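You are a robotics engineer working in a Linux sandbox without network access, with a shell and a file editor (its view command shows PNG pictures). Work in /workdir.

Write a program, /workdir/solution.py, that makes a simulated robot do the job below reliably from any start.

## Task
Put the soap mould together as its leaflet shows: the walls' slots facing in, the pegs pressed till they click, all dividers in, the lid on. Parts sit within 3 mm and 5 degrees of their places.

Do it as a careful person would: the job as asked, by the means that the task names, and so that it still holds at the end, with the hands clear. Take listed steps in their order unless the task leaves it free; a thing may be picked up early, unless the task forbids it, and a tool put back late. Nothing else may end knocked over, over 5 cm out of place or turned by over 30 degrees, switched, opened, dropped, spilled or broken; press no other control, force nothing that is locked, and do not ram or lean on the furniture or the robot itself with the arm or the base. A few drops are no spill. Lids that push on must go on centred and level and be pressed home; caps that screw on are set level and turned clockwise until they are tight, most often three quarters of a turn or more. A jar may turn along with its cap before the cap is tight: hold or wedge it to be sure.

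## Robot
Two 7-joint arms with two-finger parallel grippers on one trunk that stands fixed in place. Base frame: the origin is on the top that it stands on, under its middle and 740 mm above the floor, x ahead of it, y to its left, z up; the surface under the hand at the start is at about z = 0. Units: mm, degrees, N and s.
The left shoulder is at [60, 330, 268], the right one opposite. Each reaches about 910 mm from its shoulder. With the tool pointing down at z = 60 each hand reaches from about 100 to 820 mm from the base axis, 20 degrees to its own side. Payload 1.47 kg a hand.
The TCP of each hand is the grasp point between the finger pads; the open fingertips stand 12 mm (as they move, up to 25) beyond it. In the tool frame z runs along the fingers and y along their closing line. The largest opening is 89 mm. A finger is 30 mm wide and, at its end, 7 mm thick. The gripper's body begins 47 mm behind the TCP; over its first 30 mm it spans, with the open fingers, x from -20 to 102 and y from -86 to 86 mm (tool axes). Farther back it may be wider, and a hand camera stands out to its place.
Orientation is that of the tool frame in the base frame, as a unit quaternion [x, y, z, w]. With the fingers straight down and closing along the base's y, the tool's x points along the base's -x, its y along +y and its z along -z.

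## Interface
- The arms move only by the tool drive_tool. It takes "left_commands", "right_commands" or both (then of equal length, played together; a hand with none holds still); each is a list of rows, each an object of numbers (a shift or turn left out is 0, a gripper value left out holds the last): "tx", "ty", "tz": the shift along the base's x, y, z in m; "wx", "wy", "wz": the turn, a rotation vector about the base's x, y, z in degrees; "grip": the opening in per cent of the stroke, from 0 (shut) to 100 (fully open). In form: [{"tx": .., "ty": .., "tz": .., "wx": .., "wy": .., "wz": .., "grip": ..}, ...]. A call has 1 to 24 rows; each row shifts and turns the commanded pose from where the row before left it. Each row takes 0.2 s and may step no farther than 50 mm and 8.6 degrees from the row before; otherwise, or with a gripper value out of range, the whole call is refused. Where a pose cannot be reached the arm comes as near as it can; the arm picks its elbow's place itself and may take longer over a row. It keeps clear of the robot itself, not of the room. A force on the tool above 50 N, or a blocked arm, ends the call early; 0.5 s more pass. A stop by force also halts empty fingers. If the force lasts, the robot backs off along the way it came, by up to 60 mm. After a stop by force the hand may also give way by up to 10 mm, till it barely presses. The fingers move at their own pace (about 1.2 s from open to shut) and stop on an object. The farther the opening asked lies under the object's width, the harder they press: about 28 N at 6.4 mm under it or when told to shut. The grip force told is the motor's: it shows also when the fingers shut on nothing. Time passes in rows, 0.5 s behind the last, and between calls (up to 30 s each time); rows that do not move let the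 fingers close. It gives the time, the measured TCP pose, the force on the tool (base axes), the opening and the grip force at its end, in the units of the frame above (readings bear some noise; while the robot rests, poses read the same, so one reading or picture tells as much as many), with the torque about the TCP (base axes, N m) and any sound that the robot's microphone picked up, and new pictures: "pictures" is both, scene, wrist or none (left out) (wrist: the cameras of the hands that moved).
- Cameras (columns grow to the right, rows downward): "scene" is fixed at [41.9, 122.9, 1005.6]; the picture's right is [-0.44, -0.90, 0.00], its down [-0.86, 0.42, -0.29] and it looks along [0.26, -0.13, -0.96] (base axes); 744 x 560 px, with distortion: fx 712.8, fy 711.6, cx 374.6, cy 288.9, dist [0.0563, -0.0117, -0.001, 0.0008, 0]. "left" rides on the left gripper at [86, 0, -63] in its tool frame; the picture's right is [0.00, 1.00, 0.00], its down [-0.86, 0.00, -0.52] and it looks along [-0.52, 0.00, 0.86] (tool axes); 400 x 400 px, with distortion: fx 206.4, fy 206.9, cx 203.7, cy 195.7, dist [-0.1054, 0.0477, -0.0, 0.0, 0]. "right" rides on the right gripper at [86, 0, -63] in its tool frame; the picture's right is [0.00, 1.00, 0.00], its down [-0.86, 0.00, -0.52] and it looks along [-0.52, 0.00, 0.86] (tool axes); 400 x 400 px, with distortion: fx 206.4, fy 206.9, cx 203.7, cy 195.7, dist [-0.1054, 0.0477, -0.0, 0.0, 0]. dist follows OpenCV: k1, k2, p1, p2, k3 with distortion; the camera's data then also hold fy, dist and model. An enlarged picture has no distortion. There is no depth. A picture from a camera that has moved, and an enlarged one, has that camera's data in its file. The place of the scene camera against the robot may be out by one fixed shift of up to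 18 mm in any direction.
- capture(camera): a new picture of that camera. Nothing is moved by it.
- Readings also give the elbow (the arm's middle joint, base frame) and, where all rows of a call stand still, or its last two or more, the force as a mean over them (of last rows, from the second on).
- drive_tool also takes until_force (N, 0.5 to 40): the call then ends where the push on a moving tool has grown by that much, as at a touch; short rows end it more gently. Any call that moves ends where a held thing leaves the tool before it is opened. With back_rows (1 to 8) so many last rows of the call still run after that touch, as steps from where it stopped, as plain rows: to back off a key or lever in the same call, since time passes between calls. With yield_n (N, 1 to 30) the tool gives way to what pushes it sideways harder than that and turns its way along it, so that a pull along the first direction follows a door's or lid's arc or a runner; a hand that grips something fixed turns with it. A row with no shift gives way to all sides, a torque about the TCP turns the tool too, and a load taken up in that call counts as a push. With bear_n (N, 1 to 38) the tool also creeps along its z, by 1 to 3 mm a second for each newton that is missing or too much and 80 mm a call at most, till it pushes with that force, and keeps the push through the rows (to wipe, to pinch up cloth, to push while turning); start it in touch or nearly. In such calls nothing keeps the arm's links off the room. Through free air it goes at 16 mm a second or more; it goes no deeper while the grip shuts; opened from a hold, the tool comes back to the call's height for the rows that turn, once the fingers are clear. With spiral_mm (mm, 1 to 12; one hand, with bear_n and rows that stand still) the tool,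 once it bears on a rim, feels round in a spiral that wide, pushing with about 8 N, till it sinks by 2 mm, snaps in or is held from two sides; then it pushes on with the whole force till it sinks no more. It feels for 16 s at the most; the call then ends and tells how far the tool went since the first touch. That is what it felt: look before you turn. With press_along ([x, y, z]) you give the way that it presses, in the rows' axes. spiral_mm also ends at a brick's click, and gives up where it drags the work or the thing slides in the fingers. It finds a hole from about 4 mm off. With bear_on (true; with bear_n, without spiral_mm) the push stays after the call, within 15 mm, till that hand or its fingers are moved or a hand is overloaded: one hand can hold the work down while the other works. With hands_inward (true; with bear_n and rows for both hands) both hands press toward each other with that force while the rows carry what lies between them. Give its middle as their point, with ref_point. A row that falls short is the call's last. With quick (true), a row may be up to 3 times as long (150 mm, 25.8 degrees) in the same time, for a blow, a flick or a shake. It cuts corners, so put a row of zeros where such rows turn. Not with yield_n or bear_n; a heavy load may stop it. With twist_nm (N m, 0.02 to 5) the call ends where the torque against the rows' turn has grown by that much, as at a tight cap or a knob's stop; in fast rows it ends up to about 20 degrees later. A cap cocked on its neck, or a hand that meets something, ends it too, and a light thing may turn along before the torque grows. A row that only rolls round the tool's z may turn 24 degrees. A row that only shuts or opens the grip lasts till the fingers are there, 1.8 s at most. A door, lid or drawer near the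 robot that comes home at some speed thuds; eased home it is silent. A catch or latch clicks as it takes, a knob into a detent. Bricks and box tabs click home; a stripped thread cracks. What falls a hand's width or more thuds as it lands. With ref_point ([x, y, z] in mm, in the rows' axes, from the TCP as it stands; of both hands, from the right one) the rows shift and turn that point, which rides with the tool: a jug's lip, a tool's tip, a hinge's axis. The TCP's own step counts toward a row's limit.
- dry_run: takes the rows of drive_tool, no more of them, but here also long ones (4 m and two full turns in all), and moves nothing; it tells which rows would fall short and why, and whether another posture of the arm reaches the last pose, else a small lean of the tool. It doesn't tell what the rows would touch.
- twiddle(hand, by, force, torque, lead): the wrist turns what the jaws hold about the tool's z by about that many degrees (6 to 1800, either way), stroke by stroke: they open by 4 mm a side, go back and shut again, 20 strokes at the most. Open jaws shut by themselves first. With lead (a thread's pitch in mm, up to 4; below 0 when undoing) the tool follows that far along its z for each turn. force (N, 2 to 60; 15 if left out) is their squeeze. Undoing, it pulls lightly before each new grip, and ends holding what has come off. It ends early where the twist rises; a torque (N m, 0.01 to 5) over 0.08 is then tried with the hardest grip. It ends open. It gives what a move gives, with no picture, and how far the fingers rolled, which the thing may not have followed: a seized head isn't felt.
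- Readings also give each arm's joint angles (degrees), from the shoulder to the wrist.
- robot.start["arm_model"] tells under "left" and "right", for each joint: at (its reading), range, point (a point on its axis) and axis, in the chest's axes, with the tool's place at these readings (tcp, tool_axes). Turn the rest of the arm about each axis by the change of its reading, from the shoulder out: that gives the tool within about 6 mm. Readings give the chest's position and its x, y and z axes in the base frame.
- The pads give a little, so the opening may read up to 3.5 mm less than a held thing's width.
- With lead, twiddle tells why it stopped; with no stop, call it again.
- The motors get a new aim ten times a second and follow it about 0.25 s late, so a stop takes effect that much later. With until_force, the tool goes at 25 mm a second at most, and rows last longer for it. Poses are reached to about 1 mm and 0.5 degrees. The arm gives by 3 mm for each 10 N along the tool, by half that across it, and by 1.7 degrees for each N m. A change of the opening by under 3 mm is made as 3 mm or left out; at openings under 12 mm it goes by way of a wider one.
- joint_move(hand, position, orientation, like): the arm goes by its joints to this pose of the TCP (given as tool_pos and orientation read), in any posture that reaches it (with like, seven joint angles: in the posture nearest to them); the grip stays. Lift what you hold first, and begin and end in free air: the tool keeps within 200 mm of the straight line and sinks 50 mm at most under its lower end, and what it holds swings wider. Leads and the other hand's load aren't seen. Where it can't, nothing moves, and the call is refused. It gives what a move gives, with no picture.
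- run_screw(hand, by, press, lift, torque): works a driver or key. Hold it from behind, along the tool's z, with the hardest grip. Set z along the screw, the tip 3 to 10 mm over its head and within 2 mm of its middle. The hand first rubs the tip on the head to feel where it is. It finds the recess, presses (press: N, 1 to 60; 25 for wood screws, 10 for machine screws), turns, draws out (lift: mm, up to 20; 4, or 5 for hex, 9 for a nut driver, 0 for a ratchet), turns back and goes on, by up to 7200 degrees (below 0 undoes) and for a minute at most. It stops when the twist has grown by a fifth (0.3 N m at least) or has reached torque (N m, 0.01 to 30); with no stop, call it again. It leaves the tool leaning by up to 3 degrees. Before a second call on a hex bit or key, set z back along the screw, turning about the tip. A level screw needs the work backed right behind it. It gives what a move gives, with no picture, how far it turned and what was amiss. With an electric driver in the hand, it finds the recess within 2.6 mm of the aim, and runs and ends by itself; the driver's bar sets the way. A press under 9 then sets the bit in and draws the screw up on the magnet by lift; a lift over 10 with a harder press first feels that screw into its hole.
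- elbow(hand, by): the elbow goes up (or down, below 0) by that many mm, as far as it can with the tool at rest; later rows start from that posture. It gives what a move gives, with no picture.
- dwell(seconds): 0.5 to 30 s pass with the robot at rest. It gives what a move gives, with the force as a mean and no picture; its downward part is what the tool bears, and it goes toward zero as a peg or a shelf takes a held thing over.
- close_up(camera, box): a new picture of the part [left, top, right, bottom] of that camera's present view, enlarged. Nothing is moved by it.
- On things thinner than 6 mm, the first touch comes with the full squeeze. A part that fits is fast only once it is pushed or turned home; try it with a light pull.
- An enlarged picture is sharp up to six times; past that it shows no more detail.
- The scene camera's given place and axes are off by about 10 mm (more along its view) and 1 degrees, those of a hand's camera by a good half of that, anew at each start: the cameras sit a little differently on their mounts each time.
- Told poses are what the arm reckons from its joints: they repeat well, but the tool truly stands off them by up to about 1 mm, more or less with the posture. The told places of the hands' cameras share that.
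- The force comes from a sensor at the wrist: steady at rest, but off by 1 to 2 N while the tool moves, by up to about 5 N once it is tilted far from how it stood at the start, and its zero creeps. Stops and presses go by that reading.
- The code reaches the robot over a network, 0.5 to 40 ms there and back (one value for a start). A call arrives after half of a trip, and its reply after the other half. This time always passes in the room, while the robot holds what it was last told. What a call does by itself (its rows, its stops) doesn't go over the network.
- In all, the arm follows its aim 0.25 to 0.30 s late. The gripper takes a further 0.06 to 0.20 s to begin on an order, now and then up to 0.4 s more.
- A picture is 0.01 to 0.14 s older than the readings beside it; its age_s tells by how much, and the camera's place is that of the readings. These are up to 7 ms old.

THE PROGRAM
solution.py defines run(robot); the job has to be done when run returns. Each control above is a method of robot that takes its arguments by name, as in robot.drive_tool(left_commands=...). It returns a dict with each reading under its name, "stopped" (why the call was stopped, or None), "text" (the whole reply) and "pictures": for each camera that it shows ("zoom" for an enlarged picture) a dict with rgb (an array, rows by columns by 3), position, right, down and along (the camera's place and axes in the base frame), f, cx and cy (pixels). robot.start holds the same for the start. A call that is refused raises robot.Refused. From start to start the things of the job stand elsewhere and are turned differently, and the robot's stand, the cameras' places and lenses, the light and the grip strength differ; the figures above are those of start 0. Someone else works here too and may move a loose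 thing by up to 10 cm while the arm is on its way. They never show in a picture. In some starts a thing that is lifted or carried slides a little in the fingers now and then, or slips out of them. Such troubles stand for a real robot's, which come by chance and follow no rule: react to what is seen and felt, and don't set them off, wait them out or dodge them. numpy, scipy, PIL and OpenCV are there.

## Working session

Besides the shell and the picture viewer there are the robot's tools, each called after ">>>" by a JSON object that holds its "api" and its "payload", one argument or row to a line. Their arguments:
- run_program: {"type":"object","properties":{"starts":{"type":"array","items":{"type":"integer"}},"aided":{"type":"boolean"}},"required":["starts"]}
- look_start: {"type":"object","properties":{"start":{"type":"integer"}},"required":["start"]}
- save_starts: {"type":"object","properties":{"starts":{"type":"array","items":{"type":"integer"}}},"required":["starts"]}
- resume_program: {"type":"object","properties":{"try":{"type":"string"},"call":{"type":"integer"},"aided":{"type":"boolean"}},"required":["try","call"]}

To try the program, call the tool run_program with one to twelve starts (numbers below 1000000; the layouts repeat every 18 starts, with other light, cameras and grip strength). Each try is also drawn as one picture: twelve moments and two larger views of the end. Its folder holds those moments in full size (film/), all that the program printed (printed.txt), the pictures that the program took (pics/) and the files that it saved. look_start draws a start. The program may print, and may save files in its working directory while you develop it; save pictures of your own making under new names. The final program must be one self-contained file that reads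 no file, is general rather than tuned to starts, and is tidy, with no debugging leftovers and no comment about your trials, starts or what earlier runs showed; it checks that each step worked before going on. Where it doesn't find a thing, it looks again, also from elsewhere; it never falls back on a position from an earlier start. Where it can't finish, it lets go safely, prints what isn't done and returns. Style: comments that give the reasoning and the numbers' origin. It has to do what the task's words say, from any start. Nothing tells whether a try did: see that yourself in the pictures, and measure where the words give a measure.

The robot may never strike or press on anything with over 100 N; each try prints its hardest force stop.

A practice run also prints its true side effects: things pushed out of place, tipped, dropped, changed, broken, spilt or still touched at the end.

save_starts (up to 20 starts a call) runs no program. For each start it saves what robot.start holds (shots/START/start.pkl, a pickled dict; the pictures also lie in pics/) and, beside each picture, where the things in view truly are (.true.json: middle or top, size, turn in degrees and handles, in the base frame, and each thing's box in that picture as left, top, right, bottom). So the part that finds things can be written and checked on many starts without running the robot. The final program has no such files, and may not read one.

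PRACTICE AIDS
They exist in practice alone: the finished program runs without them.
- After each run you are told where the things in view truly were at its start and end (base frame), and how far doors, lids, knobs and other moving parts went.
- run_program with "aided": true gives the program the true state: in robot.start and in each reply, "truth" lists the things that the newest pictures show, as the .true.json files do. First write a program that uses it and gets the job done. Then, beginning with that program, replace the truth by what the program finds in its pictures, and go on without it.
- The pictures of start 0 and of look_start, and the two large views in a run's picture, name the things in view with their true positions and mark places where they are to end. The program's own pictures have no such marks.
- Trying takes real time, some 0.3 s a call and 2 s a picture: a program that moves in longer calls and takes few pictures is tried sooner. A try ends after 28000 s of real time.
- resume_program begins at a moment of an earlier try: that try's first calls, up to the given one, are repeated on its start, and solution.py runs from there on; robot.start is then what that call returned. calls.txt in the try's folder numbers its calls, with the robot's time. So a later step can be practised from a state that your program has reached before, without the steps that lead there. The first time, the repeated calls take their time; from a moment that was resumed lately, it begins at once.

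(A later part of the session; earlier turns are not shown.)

View /workdir/dev/a.png

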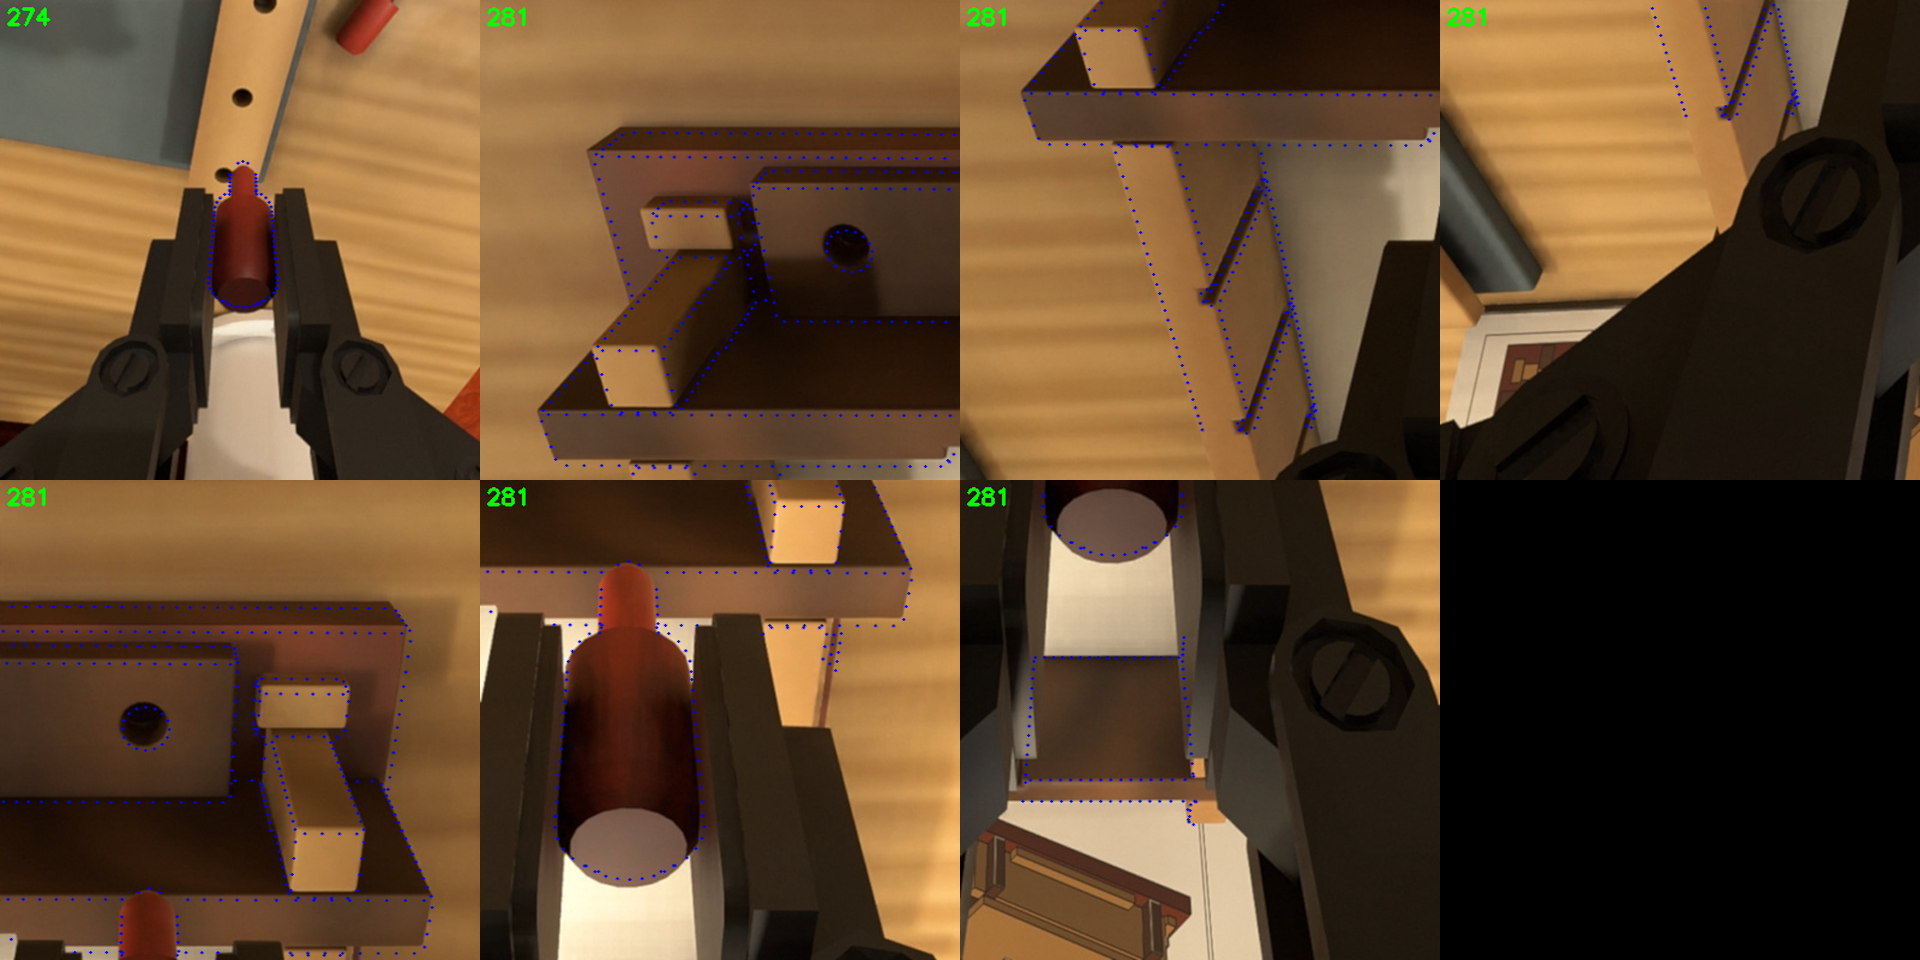

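```bash
cd /workdir && wc -l src/*.py dev/*.py && cat src/a_geom.py src/b_parts.py
```

```text
   202 src/a_geom.py
   199 src/b_parts.py
   111 src/c2_search.py
   207 src/c_vision.py
    58 src/d_kin.py
   149 src/e_arm.py
   137 src/f_scene.py
   209 src/g_plan.py
   301 src/h_job.py
   130 dev/ba.py
    15 dev/ba14.py
    15 dev/common.py
    21 dev/dbg.py
     4 dev/entry.py
    25 dev/evalcal.py
    12 dev/evalfind.py
    22 dev/evalplan.py
     4 dev/grip0.py
    55 dev/harness.py
     9 dev/mont.py
    21 dev/ortho0.py
    28 dev/rec_survey.py
     8 dev/sheet.py
    14 dev/t1.py
    21 dev/t2.py
    11 dev/t3.py
    10 dev/t4.py
    10 dev/t5.py
    16 dev/t6.py
     4 dev/t7.py
     8 dev/t8.py
     8 dev/t9.py
    44 dev/xlib.py
  2088 total
import copy
import functools
import itertools

import cv2
import numpy as np
from scipy.optimize import least_squares
from scipy.spatial.transform import Rotation

# ---------------------------------------------------------------------------
# Rigid geometry. A pose is a 4 x 4 matrix; lengths are in mm, angles in degrees.
# ---------------------------------------------------------------------------

EX, EY, EZ = np.eye(3)


def shift(x=0.0, y=0.0, z=0.0):
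    pose = np.eye(4)
    pose[:3, 3] = x, y, z
    return pose


def turn(axis, degrees):
    pose = np.eye(4)
    pose[:3, :3] = cv2.Rodrigues(np.radians(degrees) * np.asarray(axis, float))[0]
    return pose


def frame(x, y, z, origin):
    pose = np.eye(4)
    pose[:3] = np.column_stack([x, y, z, origin])
    return pose


def inv(pose):
    back = np.eye(4)
    back[:3, :3] = pose[:3, :3].T
    back[:3, 3] = -pose[:3, :3].T @ pose[:3, 3]
    return back


def apply(pose, points):
    return np.asarray(points, float) @ pose[:3, :3].T + pose[:3, 3]


def unit(vectors):
    return vectors / np.maximum(np.linalg.norm(vectors, axis=-1, keepdims=True), 1e-9)


def length(vector):
    return float(np.linalg.norm(vector))


def rotvec(matrix):
    return Rotation.from_matrix(matrix[:3, :3]).as_rotvec(degrees=True)


def yaw_of(pose):
    return float(np.degrees(np.arctan2(pose[1, 0], pose[0, 0])))


def tilt_of(pose):
    return float(np.degrees(np.arccos(np.clip(pose[2, 2], -1, 1))))


def between(start, end):
    """Shift and rotation vector, both in base axes, that lead from one pose to another."""
    return end[:3, 3] - start[:3, 3], rotvec(end[:3, :3] @ start[:3, :3].T)


def moved(pose, by=(0, 0, 0), spin=(0, 0, 0)):
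    """The pose shifted along, and turned in place about, the base's axes."""
    result = turn(spin, 1.0) @ pose
    result[:3, 3] = pose[:3, 3] + by
    return result


def apart(one, other):
    """Distance and angle between two poses."""
    by, spin = between(one, other)
    return length(by), length(spin)


def box(x, y, z):
    """Lower and upper corner; a single number stands for a span of that much to either side."""
    return np.array([sorted(s) if np.ndim(s) else (-s, s) for s in (x, y, z)], float).T


def box_corners(boxes):
    return boxes[:, list(itertools.product((0, 1), repeat=3)), [0, 1, 2]].reshape(-1, 3)


def box_distance(points, boxes):
    """Distance of each point from the nearest box; below 0 inside one."""
    points = points[:, None, :]
    out = np.maximum(boxes[:, 0] - points, points - boxes[:, 1])
    outside = np.sqrt((np.maximum(out, 0) ** 2).sum(2))
    return (outside + np.minimum(out.max(2), 0)).min(1)


def ray_hits(points, eye, boxes, margin):
    """Which points have one of the boxes (grown by margin) between them and the eye."""
    way = eye - points
    way = 1.0 / np.where(np.abs(way) < 1e-9, 1e-9, way)
    near, far = np.zeros((len(points), len(boxes))), np.ones((len(points), len(boxes)))
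    for axis in range(3):
        a = (boxes[:, 0, axis] - margin - points[:, axis, None]) * way[:, axis, None]
        b = (boxes[:, 1, axis] + margin - points[:, axis, None]) * way[:, axis, None]
        near = np.maximum(near, np.minimum(a, b))
        far = np.minimum(far, np.maximum(a, b))
    return (near < far).any(1)


class Shape:
    """A union of boxes with round holes (x, y, z of the mouth, radius), sampled along its edges."""

    red = False

    def __init__(self, boxes, holes=(), step=3.0):
        self.boxes = np.array(boxes)
        self.low, self.high = self.boxes[:, 0].min(0), self.boxes[:, 1].max(0)
        self.middle = (self.low + self.high) / 2
        self.corners = box_corners(np.array([[self.low, self.high]]))
        self.core = np.array([low + (high - low) * (share, 0.5, 0.5) for low, high in self.boxes
                              for share in (0.1, 0.3, 0.5, 0.7, 0.9)])
        points, ways = self._box_edges(step)
        angle = np.linspace(0, 2 * np.pi, 16, endpoint=False)
        ring = np.column_stack([np.cos(angle), np.sin(angle), 0 * angle])
        for *mouth, radius in holes:
            points.append(mouth + radius * ring)
            ways.append(np.cross(EZ, ring))
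        self.points, self.ways = np.vstack(points), np.vstack(ways)

    def _box_edges(self, step):
        """A line where two face planes meet is an edge if 1 or 3 of its quadrants are solid."""
        planes = [np.unique(self.boxes[:, :, axis]) for axis in range(3)]
        points, ways = [], []
        for axis in range(3):
            stations = []
            for a, b in zip(planes[axis], planes[axis][1:]):
                count = int(round((b - a) / step))
                stations.extend(a + (b - a) * (np.arange(count) + 0.5) / max(count, 1))
            grid = [stations if k == axis else planes[k] for k in range(3)]
            trial = np.stack(np.meshgrid(*grid), -1).reshape(-1, 3)
            u, v = np.delete(np.eye(3), axis, 0) * 0.02
            solid = sum(box_distance(trial + i * u + j * v, self.boxes) < 0
                        for i in (-1, 1) for j in (-1, 1))
            points.append(trial[solid % 2 == 1])
            ways.append(np.tile(np.eye(3)[axis], (len(points[-1]), 1)))
        return points, ways

    def edges(self, eye):
        """Points and directions of the edges that an eye (in the shape's frame) sees."""
        seen = ~ray_hits(self.points, eye, self.boxes, -0.02)
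        return self.points[seen], self.ways[seen]

    def joined(self, other, pose):
        """This shape with another one fixed to it, square to its axes."""
        whole = copy.copy(self)
        whole.boxes = np.vstack([self.boxes, np.sort(apply(pose, other.boxes), axis=1)])
        whole.corners = box_corners(np.array([[self.low, whole.boxes[:, 1].max(0)]]))
        if not other.red:
            whole.points = np.vstack([self.points, apply(pose, other.points)])
            whole.ways = np.vstack([self.ways, other.ways @ pose[:3, :3].T])
        return whole


class Thing:
    """A shape at a pose."""

    def __init__(self, shape, pose):
        self.shape, self.pose = shape, pose

    @property
    def solid(self):
        return self.shape.boxes, self.pose

    @property
    def points(self):
        return apply(self.pose, self.shape.points)

    @property
    def middle(self):
        return apply(self.pose, self.shape.middle)

    def distance(self, points):
        return box_distance(apply(inv(self.pose), points), self.shape.boxes)


def clearance(boxes, pose, things, far=30.0):
    """The least distance between the boxes and the things, counted up to `far`. Two solids are
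    nearest at an edge of one of them, so the things' edges and the boxes' corners suffice."""
    corners, back = apply(pose, box_corners(boxes)), inv(pose)
    low, high, nearest = corners.min(0) - far, corners.max(0) + far, far
    for thing in things:
        hull = apply(thing.pose, thing.shape.corners)
        if (hull.min(0) < high).all() and (hull.max(0) > low).all():
            points = thing.points
            points = apply(back, points[((points > low) & (points < high)).all(1)])
            nearest = min(thing.distance(corners).min(),
                          box_distance(points, boxes).min(initial=nearest))
    return float(nearest)
from a_geom import *
# ---------------------------------------------------------------------------
# The kit, as measured in close-up pictures. A part's frame has x along its length and z up
# as it sits in the mould, with the origin in its underside. A wall's slots face its +y.
# ---------------------------------------------------------------------------

BOTH = (-1, 1)
CROSSINGS = (-44, 0, 44)  # where the short dividers cross the mould
PEG_HEAD, PEG_SHANK, PEG_SHOULDER, PEG_TOP = 8.0, 4.0, 22.0, 49.0  # two radii, two heights


def teeth(half, cuts, width, y, z):
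    """The boxes that remain of a bar along x when gaps of this width are cut into it."""
    ends = [-half] + [cut + s * width / 2 for cut in cuts for s in BOTH] + [half]
    return [box(x, y, z) for x in zip(ends[::2], ends[1::2])]


class PegShape(Shape):
    """A round peg, tip at the origin. Only its outline against the background is matched."""

    red = True
    heights = (0.0, 3.0, PEG_SHOULDER - 0.01, PEG_SHOULDER, PEG_TOP - 2.0, PEG_TOP)
    radii = (2.2, PEG_SHANK, PEG_SHANK, PEG_HEAD, PEG_HEAD, 6.0)

    def __init__(self):
        super().__init__([box(PEG_SHANK, PEG_SHANK, (0, PEG_SHOULDER)),
                          box(PEG_HEAD, PEG_HEAD / 2, (PEG_SHOULDER, PEG_TOP)),
                          box(PEG_HEAD / 2, PEG_HEAD, (PEG_SHOULDER, PEG_TOP))])
        self.core = np.outer(np.linspace(PEG_SHOULDER + 4, PEG_TOP - 4, 5), EZ)

    def radius(self, z):
        return np.interp(z, self.heights, self.radii, left=0, right=0)

    def edges(self, eye):
        toward = unit(eye * [1, 1, 0] + 1e-6 * EX)
        flank = np.cross(EZ, toward)
        z = np.r_[np.arange(4.0, 21.0, 2.0), np.arange(23.5, 47.0, 2.0)][:, None]
        points = [z * EZ + s * self.radius(z) * flank for s in BOTH]
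        ways = [np.tile(EZ, (2 * len(z), 1))]
        for k in (0, 3, 4, 5):
            angle = np.linspace(0, 2 * np.pi, 8 if k == 0 else 28, endpoint=False)[:, None]
            ring = np.cos(angle) * toward + np.sin(angle) * flank
            points.append(self.heights[k] * EZ + self.radii[k] * ring)
            ways.append(np.cross(EZ, ring))
        points, ways = np.vstack(points), np.vstack(ways)
        # A point is on the outline if its line of sight nowhere runs through the peg.
        sight = points[:, None] + unit(eye - points)[:, None] * np.arange(-36.0, 36.0)[:, None]
        inside = np.hypot(sight[..., 0], sight[..., 1]) < self.radius(sight[..., 2]) - 0.3
        return points[~inside.any(1)], ways[~inside.any(1)]


PLATE_TOP, LINER_TOP, WALL_TOP = 16.0, 24.0, 62.0
PEG_HOLES = [(a * 115, s * 26) for a in BOTH for s in BOTH]
BASE = Shape([box(132, 80, (0, PLATE_TOP)), box(85.5, 51.5, (0, LINER_TOP))]
             + [box(70, (s * 64.5, s * 76), (0, LINER_TOP)) for s in BOTH]
             + [box((a * 112.5, a * 122), (s * 49, s * 67), (0, LINER_TOP))
                for a in BOTH for s in BOTH],
             holes=[(x, y, PLATE_TOP, 4.4) for x, y in PEG_HOLES])
SIDE = Shape([box(112, 6, (0, 8)), box(112, (-6, 3), (0, 23)), box(85.5, (-6, 3), (0, 46))]
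             + teeth(112, CROSSINGS, 5, 6, (0, 23)) + teeth(85.5, CROSSINGS, 5, 6, (0, 46))
             + [box((s * 98.5, s * 112), 6, (0, 46)) for s in BOTH])
END = Shape([box(78, (-6, 3), (23, 46)), box(51.5, (-6, 3), (0, 46)), box(51.5, 6, (0, 8)),
             box(44, (-37, 0), (0, 10))]
            + teeth(78, [0], 5, 6, (23, 46)) + teeth(51.5, [0], 5, 6, (0, 46))
            + [box((s * 64.5, s * 78), 6, (0, 46)) for s in BOTH],
            holes=[(s * 26, -23, 10, 4.8) for s in BOTH])
LONG = Shape([box(88.5, 2, (0, 15))] + teeth(88.5, CROSSINGS, 5, 2, (0, 31)))
SHORT = Shape([box(54.5, 2, (16, 31))] + teeth(54.5, [0], 5, 2, (0, 31)))
LID = Shape([box(85, 51, (0, 6)), box(98, 60, (6, 14)), box(35, 8, (6, 34))])
PEG = PegShape()

TRAY_TOP, HOLDER_TOP = 9.0, 35.0  # the rack and the parts board are equally thick
HOLDER_HOLES = [(88, -125 + 41 * k) for k in range(4)]
BOARD = Shape([box(113, 145, (0, TRAY_TOP)), box((72, 104), (-143, 16), (0, HOLDER_TOP))],
              holes=[(x, y, HOLDER_TOP, 4.4) for x, y in HOLDER_HOLES])
RACK_ROWS = ((-110, 6), (-60, 6), (-12, 2), (30, 2), (72, 2), (114, 2))  # y, half a part's width
RACK = Shape([box(118, 131, (0, TRAY_TOP))]
             + [box((a * 19, a * 31), (y + s * (half + 0.5), y + s * (half + 4.5)), (0, 20))
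                for y, half in RACK_ROWS for a in BOTH for s in BOTH])
LEAFLET = Shape([box(210, (0, 2), (0, 320))], step=6.0)
LEAFLET_LEAN = -35

# What is always there: the table, the two arms' columns and the camera post between them.
TABLE = Thing(Shape([box(2000, 2000, (-100, 0))], step=1000.0), np.eye(4))
POSTS = Thing(Shape([box((-60, 75), 50, (0, 130)), box(30, 30, (0, 900))]
                    + [box((60 - a, 60 + a), (y - b, y + b), (0, top))
                       for y in (-330, 330)
                       for a, b, top in ((48, 25, 330), (25, 48, 330), (38, 38, 330),
                                         (64, 30, 14), (30, 64, 14), (52, 52, 14))], step=10.0),
              np.eye(4))

# ---------------------------------------------------------------------------
# The gripper, in the tool frame.
# ---------------------------------------------------------------------------

STROKE = 89.0
DOWN = turn(EX, 180)  # fingers down, camera toward +x
CAMERA = shift(86.2, 0, -63.3) @ turn(EY, -31.05) @ turn(EZ, 90)
# The body, the camera on its bracket, the box on the back and the wrist.
HAND_BODY = np.array([box(35, 53, (-160, -47)), box((35, 102), 15, (-120, -47)),
                      box((-58, -35), 20, (-120, -80)), box(50, 50, (-320, -160))])


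def fingertip(opening):
    """How far the tips stand beyond the TCP: they swing on 55 mm links, from 12 to 25 mm."""
    return float(np.sqrt(55.0 ** 2 - (opening / 2 - 9.0) ** 2) - 30.0)


def finger_boxes(opening):
    half, tip = opening / 2, fingertip(opening)
    return np.array([box(15, (s * half, s * min(half + thick, 86)), z) for s in BOTH
                     for thick, z in ((7, (tip - 10, tip)), (14, (tip - 40, tip - 10)),
                                      (28, (tip - 56, tip - 40)), (52, (-90, tip - 56)))])


def gripper_boxes(opening):
    return np.vstack([finger_boxes(opening), HAND_BODY])


# ---------------------------------------------------------------------------
# The leaflet's steps: where each part goes, how it may lie about and how it can be gripped.
# ---------------------------------------------------------------------------


LEANS = (0, -15, 15, -30, 30)  # near its own column an arm gets there only with a leaning hand


class Grip:
    """The tool's pose in a part's frame. The fingertips pass through `tips` with their middle
    `aside` of it, and lean about that point. Only a grip from the top can seat the part."""

    def __init__(self, tips, approach, closing, width, cost, lean=0, aside=(0, 0, 0)):
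        upright = frame(np.cross(closing, approach), closing, approach,
                        aside - fingertip(width) * approach)
        self.pose = shift(*tips) @ turn(closing, lean) @ upright
        self.width, self.cost, self.from_top = width, cost + abs(lean) / 15, approach[2] < 0


def top_grips(xs, heights, width):
    """Grips across a part at these places and fingertip heights, each listed best first."""
    return [Grip((x, 0, z), -EZ, s * EY, width, (abs(x) - xs[0]) / 20 + (z - heights[0]) / 6, lean)
            for x in xs for z in heights for s in BOTH for lean in LEANS]


def flat_grips(xs, depths, height):
    """Grips by the upper and lower edge of a part that lies on one of its faces."""
    return [Grip((x, face * depth, height / 2), face * EY, s * EZ, height,
                 abs(x) / 40 + (depths[0] - depth) / 2, lean, face * s * np.sign(lean) * 11 * EX)
            for x in xs for depth in depths for face in BOTH for s in BOTH for lean in LEANS]


# A lying peg is taken by the lower 11 mm of its head, which leaves the rest to the other hand.
# Where the fingers have no room for that, it is taken elsewhere on the head or by its two
# ends, and laid down in the open first.
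LYING_PEG_GRIPS = (
    [Grip((0, depth, z), EY, s * EX, 2 * PEG_HEAD, (6 - depth) / 3, lean, aside * EZ)
     for z, aside in ((27, -9), (34, 0), (42, 9)) for depth in (6, 3) for s in BOTH
     for lean in LEANS]
    + [Grip((0, 5, PEG_TOP / 2), EY, s * EZ, PEG_TOP, 0.5 + abs(aside) / 15, lean, aside * EX)
       for aside in (0, -6, 6, -11, 11) for s in BOTH for lean in LEANS])


class Kind:
    """A kind of part.

    seats: its places in the base's frame. entry: the height above the seat at which it meets
    its guides. turns: how many turns about its z leave it the same. lies: the angles about its
    x at which it can rest."""

    def __init__(self, name, shape, seats, entry, turns, lies, grips):
        self.name, self.shape, self.seats, self.entry = name, shape, seats, entry
        self.grips = [grip for grip in grips
                      if clearance(HAND_BODY, grip.pose, [Thing(shape, np.eye(4))]) > 8]
        self.twins = [turn(EZ, 360 * k / turns) for k in range(turns)]
        self.attitudes = [turn(EX, angle) for angle in lies]


KINDS = [
    Kind("side wall", SIDE, [turn(EZ, a) @ shift(0, -58, PLATE_TOP) for a in (0, 180)],
         entry=8, turns=1, lies=(0, 90),
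         grips=top_grips((0, -22, 22, -44, 44, -66, 66), (20, 32), 12)
         + flat_grips((0, -22, 22, -44, 44, -66, 66), (4, -3), 46)),
    Kind("end wall", END, [turn(EZ, a) @ shift(0, -92, PLATE_TOP) for a in (90, -90)],
         entry=46, turns=1, lies=(0, -90, 131),
         grips=top_grips((0, -16, 16, -32, 32), (20, 30), 12) + flat_grips((0, -34, 34), (-1,), 46)
         + [Grip((x, -20, 5), EY, s * EZ, 10, 0, False) for x in (-34, 34) for s in BOTH]),
    Kind("peg", PEG, [shift(x, y, 4) for x, y in PEG_HOLES],
         entry=22, turns=24, lies=(90, 180),
         grips=top_grips((0,), (31, 36.5), 2 * PEG_HEAD) + LYING_PEG_GRIPS),
    Kind("long divider", LONG, [shift(z=LINER_TOP)],
         entry=38, turns=2, lies=(0, 90),
         grips=top_grips((0, 22, 44), (14,), 4) + flat_grips((22, 66), (1.5,), 31)),
    # The short dividers are held beside their middle, where the long one crosses.
    Kind("short divider", SHORT, [shift(x, 0, LINER_TOP) @ turn(EZ, 90) for x in CROSSINGS],
         entry=38, turns=2, lies=(0, 90),
         grips=top_grips((21,), (14,), 4) + flat_grips((0, 18, 36), (1.5,), 31)),
    Kind("lid", LID, [shift(z=WALL_TOP - 6)],
         entry=6, turns=2, lies=(0,), grips=top_grips((0,), (18, 22), 16)),
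]
```

```bash
cd /workdir && cat src/c_vision.py src/c2_search.py
```

```text
from b_parts import *
# ---------------------------------------------------------------------------
# Vision: the edges of the known shapes are matched to the edges in the pictures.
# ---------------------------------------------------------------------------

FAINT = 1.5    # edge strength (grey levels per pixel) that counts half; grain stays under it
CHANCE = 0.45  # mean edge response that a shape can collect where it is not


def edge_field(image):
    """Strength and direction of the sharp edges, as strength * (cos, sin) of the double angle.

    The gradient of a blurred copy and the strength that is usual nearby are taken off, which
    removes soft shadows, wood grain and the camera's own grain."""
    def tensor(blur):
        smooth = cv2.GaussianBlur(image, (0, 0), blur)
        gx, gy = (np.atleast_3d(cv2.Sobel(smooth, -1, i, 1 - i, scale=1 / 8)) for i in (1, 0))
        double = np.dstack([(gx * gx - gy * gy).sum(2), 2 * (gx * gy).sum(2)])
        return double, np.sqrt(np.hypot(double[..., 0], double[..., 1]))

    double, fine = tensor(0.9)
    strength = np.maximum(fine - tensor(3.0)[1], 0)
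    usual = cv2.medianBlur(np.minimum(strength * 50, 150).astype(np.uint8), 41) / np.float32(50)
    strength = np.maximum(strength - 1.5 * usual - 0.1, 0)
    return double * (strength / (fine ** 2 + 1e-6))[..., None]


def red_edge_field(rgb):
    """The changes of hue around the red pegs; shading and shadows leave the hue as it is.

    R * B / G^2 hardly changes with a warm or cool cast: its logarithm is about 0.9 on a peg,
    0.3 on the base and below 0 on wood."""
    r, g, b = np.log(rgb.astype(np.float32) + 12).transpose(2, 0, 1)
    red = np.minimum(*(cv2.GaussianBlur(c, (0, 0), 1.5) for c in (r + b - 2 * g - 0.3, r - g - 0.5)))
    near = cv2.dilate(np.clip(red / 0.15, 0, 1), np.ones((11, 11)))
    return edge_field(150 * (r - g)) * near[..., None]


class View:
    """One picture. Its camera is where the robot tells, corrected by the hand's mount error."""

    def __init__(self, picture, mount, blockers=()):
        axes = np.column_stack([picture[k] for k in ("right", "down", "along")])
        self.told = frame(*Rotation.from_matrix(axes).as_matrix().T, picture["position"])
        self.mount = mount
        self.blockers = list(blockers)
        self.rgb = np.asarray(picture["rgb"])
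        self.size = np.array(self.rgb.shape[1::-1])
        self.focal = np.array([picture["f"], picture.get("fy", picture["f"])])
        self.centre = np.array([picture["cx"], picture["cy"]]) - 0.5  # told from the corner
        self.bend = picture.get("dist", (0.0, 0.0))
        self.fields = {}

    @property
    def pose(self):
        return self.told @ self.mount

    def field(self, red):
        if red not in self.fields:
            self.fields[red] = (red_edge_field(self.rgb) if red
                                else edge_field(self.rgb.astype(np.float32)))
        return self.fields[red]

    def pixels(self, local):
        """Pixels of points given in the camera's frame."""
        flat = local[:, :2] / np.maximum(local[:, 2:], 1.0)
        r2 = np.minimum((flat ** 2).sum(1, keepdims=True), 4.0)
        return flat * (1 + self.bend[0] * r2 + self.bend[1] * r2 ** 2) * self.focal + self.centre

    def shows(self, pixels):
        return ((pixels > 2) & (pixels < self.size - 3)).all(1)

    def sees(self, points, solids):
        """Which points are in the picture and behind none of the solids (boxes, pose)."""
        pose = self.pose
        seen = self.shows(self.pixels(apply(inv(pose), points)))
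        for boxes, place in self.blockers + solids:
            if not seen.any():
                break
            back = inv(place)
            local, eye = apply(back, points[seen]), apply(back, pose[:3, 3])
            hull = np.array([[boxes[:, 0].min(0), boxes[:, 1].max(0)]])
            hidden = ray_hits(local, eye, hull, 0.0)
            hidden[hidden] = ray_hits(local[hidden], eye, boxes, -0.5)
            seen[seen] = ~hidden
        return seen


class Match:
    """The edge response across each visible edge point of a shape, `reach` mm to either side,
    and how far each point moves across its edge (in pixels) when the shape moves about `pivot`."""

    def __init__(self, shape, pose, pivot, views, solids, reach):
        found = []
        for view in views:
            camera = view.pose
            to_camera = inv(camera) @ pose
            frame_px = view.pixels(apply(to_camera, shape.corners))
            if (frame_px.max(0) < 0).any() or (frame_px.min(0) > view.size).any():
                continue
            points, ways = shape.edges(inv(to_camera)[:3, 3])
            seen = view.sees(apply(pose, points), solids)
            if not seen.any():
                continue
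            local, ways = apply(to_camera, points[seen]), ways[seen] @ to_camera[:3, :3].T
            pixels = view.pixels(local)
            along = view.pixels(local + ways) - pixels
            across = unit(along)[:, ::-1] * [1, -1]
            scale = view.focal[0] / local[:, 2]
            about = inv(camera) @ pivot
            slope = np.column_stack([((view.pixels(local + 0.1 * axis) - pixels) * across).sum(1)
                                     for axis in about[:3, :3].T]) / 0.1
            lever = np.radians(np.cross(apply(inv(about), local), slope))
            weight = np.minimum(np.linalg.norm(along, axis=1) / scale, 1.0)
            found.append((view, pixels, across, np.hstack([slope, lever]), scale, weight))
        self.amount = sum(item[5].sum() for item in found)
        if not found:
            return
        self.slopes, self.scale, self.weight = (np.concatenate([item[k] for item in found])
                                                for k in (3, 4, 5))
        self.half = int(min(reach * np.percentile(self.scale, 90), 60)) + 3
        self.steps = np.arange(-self.half, self.half + 1.0)
        rows = []
        for view, pixels, across, *_ in found:
            spots = pixels[:, None] + self.steps[:, None] * across[:, None]
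            field = cv2.remap(view.field(shape.red), spots.astype(np.float32), None,
                              cv2.INTER_LINEAR)
            turned = (field @ [1, 1j]) * ((across @ [1, -1j]) ** 2)[:, None]
            rows.append(np.maximum(turned.real - np.abs(turned.imag), 0))  # none from 22 deg off
        self.strength = np.vstack(rows).astype(np.float32)
        self.response = self.strength / (self.strength + FAINT)

    def support(self):
        """Mean response within half a millimetre (at least one pixel) of the shape's edges."""
        if not self.amount:
            return 0.0
        near = np.abs(self.steps) <= np.maximum(0.5 * self.scale, 1.0)[:, None]
        return float((self.response * near).max(1) @ self.weight / self.amount)

    def search(self, slack):
        """The move within the slack that collects most response (cross-entropy method). It
        finds the right one of several parallel edges, which a local fit cannot."""
        dice = np.random.default_rng(0)
        rows = dice.choice(len(self.weight), 500, p=self.weight / self.weight.sum())
        response, slopes = self.response[rows], self.slopes[rows]
        response[:, [0, -1]] = 0
        best = np.zeros((1, 6))
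        for share in (0.6, 0.35, 0.2, 0.1, 0.05):
            blur = share * 0.4 * np.sqrt(np.mean(slopes ** 2 @ slack ** 2)) + 0.7
            spread = response.copy()
            for step in range(1, int(2 * blur) + 1):
                wide = cv2.dilate(response, np.ones((1, 2 * step + 1)))
                spread = np.maximum(spread, wide * np.exp(-0.5 * (step / blur) ** 2))
            jolts = dice.normal(size=(400, 6)) * (dice.random((400, 6)) < 0.6) * share * slack
            trials = np.vstack([best, best[dice.integers(len(best), size=400)] + jolts])
            spots = np.clip(np.rint(trials @ slopes.T) + self.half, 0, 2 * self.half).astype(int)
            score = spread[np.arange(len(rows)), spots].mean(1)
            best = trials[np.argsort(0.01 * ((trials / slack) ** 2).sum(1) - score)[:12]]
        return best[0]

    def settle(self, slack, gone):
        """The least-squares move onto the nearest edges; `gone` is the move made so far."""
        left, middle, right = self.strength[:, :-2], self.strength[:, 1:-1], self.strength[:, 2:]
        peaks = ((middle >= left) & (middle > right)) * self.response[:, 1:-1] ** 2
        places = self.steps[1:-1] + np.clip(
            0.5 * (left - right) / np.minimum(left - 2 * middle + right, -1e-6), -0.5, 0.5)
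        move, rows = np.zeros(6), np.arange(len(peaks))
        for width in (2.0, 1.4, 1.0, 1.0):
            blur = width * np.maximum(0.3 * self.scale, 0.8)[:, None]
            pull = peaks * np.exp(-0.5 * ((places - (self.slopes @ move)[:, None]) / blur) ** 2)
            chosen = pull.argmax(1)
            weighted = self.slopes.T * (pull[rows, chosen] * self.weight)
            # Neighbouring points err alike, so the prior counts as if they were 2 px off.
            prior = 4.0 / slack ** 2
            move = np.linalg.solve(weighted @ self.slopes + np.diag(prior),
                                   weighted @ places[rows, chosen] - prior * gone)
        return move


def level_axes(shape, pose):
    """A level frame in the shape's middle, with x along its longest side as seen from above."""
    sides = pose[:2, :3] * (shape.high - shape.low)
    x, y = sides[:, np.linalg.norm(sides, axis=0).argmax()]
    return shift(*apply(pose, shape.middle)) @ turn(EZ, np.degrees(np.arctan2(y, x)))


class Fit(Thing):
    """A shape's pose, refined from a guess.

    slack: how far the guess may be off along and about the axes of `axes` (or level_axes).
    support: the mean edge response, 0 to 1. evidence: its sum over what chance would give."""

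    def __init__(self, shape, pose, views, solids, slack, axes=None, search=True):
        slack, gone = np.array(slack, float), np.zeros(6)
        pivot = level_axes(shape, pose) if axes is None else axes
        reach = 2.0 * slack[:3].max()
        super().__init__(shape, pose)
        for stage in range(0 if search else 1, 4):
            match = Match(shape, self.pose, pivot, views, solids, reach if stage == 0 else 1.5)
            if stage == 3 or not match.amount:
                break
            move = match.search(slack) if stage == 0 else match.settle(slack, gone)
            gone += move
            step = pivot @ shift(*move[:3]) @ turn(move[3:], 1.0) @ inv(pivot)
            self.pose, pivot = step @ self.pose, step @ pivot
        self.amount, self.support = match.amount, match.support()
        self.evidence = self.amount * (self.support - CHANCE)
from c_vision import *


class EdgeVolume:
    """For searching a whole area: the pictures' edges, cast back onto level planes.

    A real edge falls on the same cells from every camera place only in the plane of its own
    height, so a cell keeps the sum of the two camera places that speak most for it."""

    CELL, LAYER, BINS, RIM = 2.0, 4.0, 12, 110  # mm, mm, directions, cells around the area

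    def __init__(self, views, area, red):
        self.corner = np.array(area[0], float)
        self.cells = np.ceil((np.array(area[1]) - self.corner) / self.CELL).astype(int)
        self.layers, self.stations = {}, {}
        for view in views:
            field = view.field(red) @ [1, 1j]
            rows, columns = np.nonzero(np.abs(field) > 0.5 * FAINT)
            field = field[rows, columns]
            flat = (np.column_stack([columns, rows]) - view.centre) / view.focal
            angle = np.angle(field) / 2
            rays = np.column_stack([flat, np.ones(len(flat))])
            normals = np.cross(rays, np.column_stack([-np.sin(angle), np.cos(angle), 0 * angle]))
            rays, normals = rays @ view.pose[:3, :3].T, normals @ view.pose[:3, :3].T
            heading = np.arctan2(normals[:, 0], -normals[:, 1])
            response = (100 * np.abs(field) / (np.abs(field) + FAINT)).astype(np.uint8)
            down = rays[:, 2] < -0.2
            eye = view.pose[:3, 3]
            station = next((k for k in self.stations if length(eye - k) < 30), tuple(eye))
            self.stations.setdefault(station, []).append(
                (eye, rays[down, :2] / rays[down, 2:], self.bin(heading[down], 0), response[down]))

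    def bin(self, heading, rounding):
        return np.floor(heading / np.pi * self.BINS + rounding).astype(int) % self.BINS

    def layer(self, number):
        if number not in self.layers:
            size = self.cells + 2 * self.RIM
            first, second = np.zeros((2, self.BINS, *size), np.uint8)
            for edges in self.stations.values():
                grid = np.zeros_like(first)
                for eye, run, bins, response in edges:
                    spots = eye[:2] + run * (number * self.LAYER - eye[2]) - self.corner
                    spots = np.rint(spots / self.CELL).astype(int) + self.RIM
                    on = ((spots >= 0) & (spots < size)).all(1)
                    np.maximum.at(grid, (bins[on], *spots[on].T), response[on])
                grid = np.maximum(grid, np.roll(grid, 1, 0))
                wide = np.array([cv2.dilate(plane, np.ones((3, 3))) for plane in grid])
                grid = np.maximum(grid, wide - wide // 4)
                first, second = np.maximum(first, grid), np.maximum(second, np.minimum(first, grid))
            self.layers[number] = first + second
        return self.layers[number]

    def guesses(self, shape, rest, count):
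        """The best places and turns for a shape that lies as `rest` says, as (score, pose)."""
        eyes = [apply(inv(rest), turn(EZ, a)[:3, :3] @ (300, 0, 1000)) for a in (45, 135, 225, 315)]
        points, ways = (np.vstack(part) for part in zip(*map(shape.edges, eyes)))
        points, ways = apply(rest, points), ways @ rest[:3, :3].T
        usable = (np.abs(ways[:, 2]) < 0.5) & (np.hypot(*points.T[:2]) < (self.RIM - 1) * self.CELL)
        # Long straight lines are everywhere, so the few edges across them get an equal say.
        across = np.abs(ways[:, 0]) < 0.7
        chosen = np.concatenate([np.resize(np.random.default_rng(0).permutation(group), 70)
                                 for group in map(np.flatnonzero, (usable & across, usable & ~across))
                                 if len(group)])
        points, ways = points[chosen], ways[chosen]
        layers = [self.layer(int(round(z / self.LAYER))) for z in points[:, 2]]
        best, best_yaw = np.zeros(self.cells, np.uint16), np.zeros(self.cells, np.float32)
        step = np.degrees(1.7 * self.CELL / np.hypot(*points.T[:2]).max())
        for yaw in np.arange(0, 360, step):
            spin = turn(EZ, yaw)
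            spots = np.rint(apply(spin, points)[:, :2] / self.CELL).astype(int) + self.RIM
            bins = self.bin(np.arctan2(ways[:, 1], ways[:, 0]) + np.radians(yaw), 0.5)
            total = np.zeros(self.cells, np.uint16)
            for layer, k, (i, j) in zip(layers, bins, spots.tolist()):
                total += layer[k, i:i + self.cells[0], j:j + self.cells[1]]
            best_yaw[total > best] = yaw
            best = np.maximum(best, total)
        found = []
        for _ in range(count):
            i, j = np.unravel_index(best.argmax(), best.shape)
            place = shift(*(self.corner + self.CELL * np.array([i, j])))
            found.append((best[i, j] / (200 * len(points)), place @ turn(EZ, best_yaw[i, j]) @ rest))
            best[max(i - 5, 0):i + 6, max(j - 5, 0):j + 6] = 0
        return found


def resting(shape, attitude, floor):
    """The shape so turned, with its middle over the origin and its lowest point at `floor`."""
    pose = attitude @ shift(*-shape.middle)
    return shift(z=floor - apply(pose, shape.points)[:, 2].min()) @ pose


def calibrate(sightings, base):
    """A hand camera's mount error and the base's pose, from the base's pose as it seemed in
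    pictures taken with the wrist turned different ways. Also gives the misfit in pixels."""
    seen = []
    for view, seemed in sightings:
        points = BASE.points[view.sees(apply(seemed, BASE.points), [])][::8]
        seen.append((view, points, view.pixels(apply(inv(view.pose) @ seemed, points))))

    def unpack(v):
        return shift(*v[:3]) @ turn(v[3:6], 1.0), moved(base, (v[6], v[7], 0), (0, 0, v[8]))

    def misfit(v):
        mount, pose = unpack(v)
        errors = [view.pixels(apply(inv(view.told @ mount) @ pose, points)) - pixels
                  for view, points, pixels in seen]
        return np.r_[np.vstack(errors).ravel(), v[:3] / 5.0, v[3:6] / 0.6]  # the told tolerances

    result = least_squares(misfit, np.zeros(9))
    return (*unpack(result.x), float(np.sqrt(np.mean(result.fun ** 2))))
```

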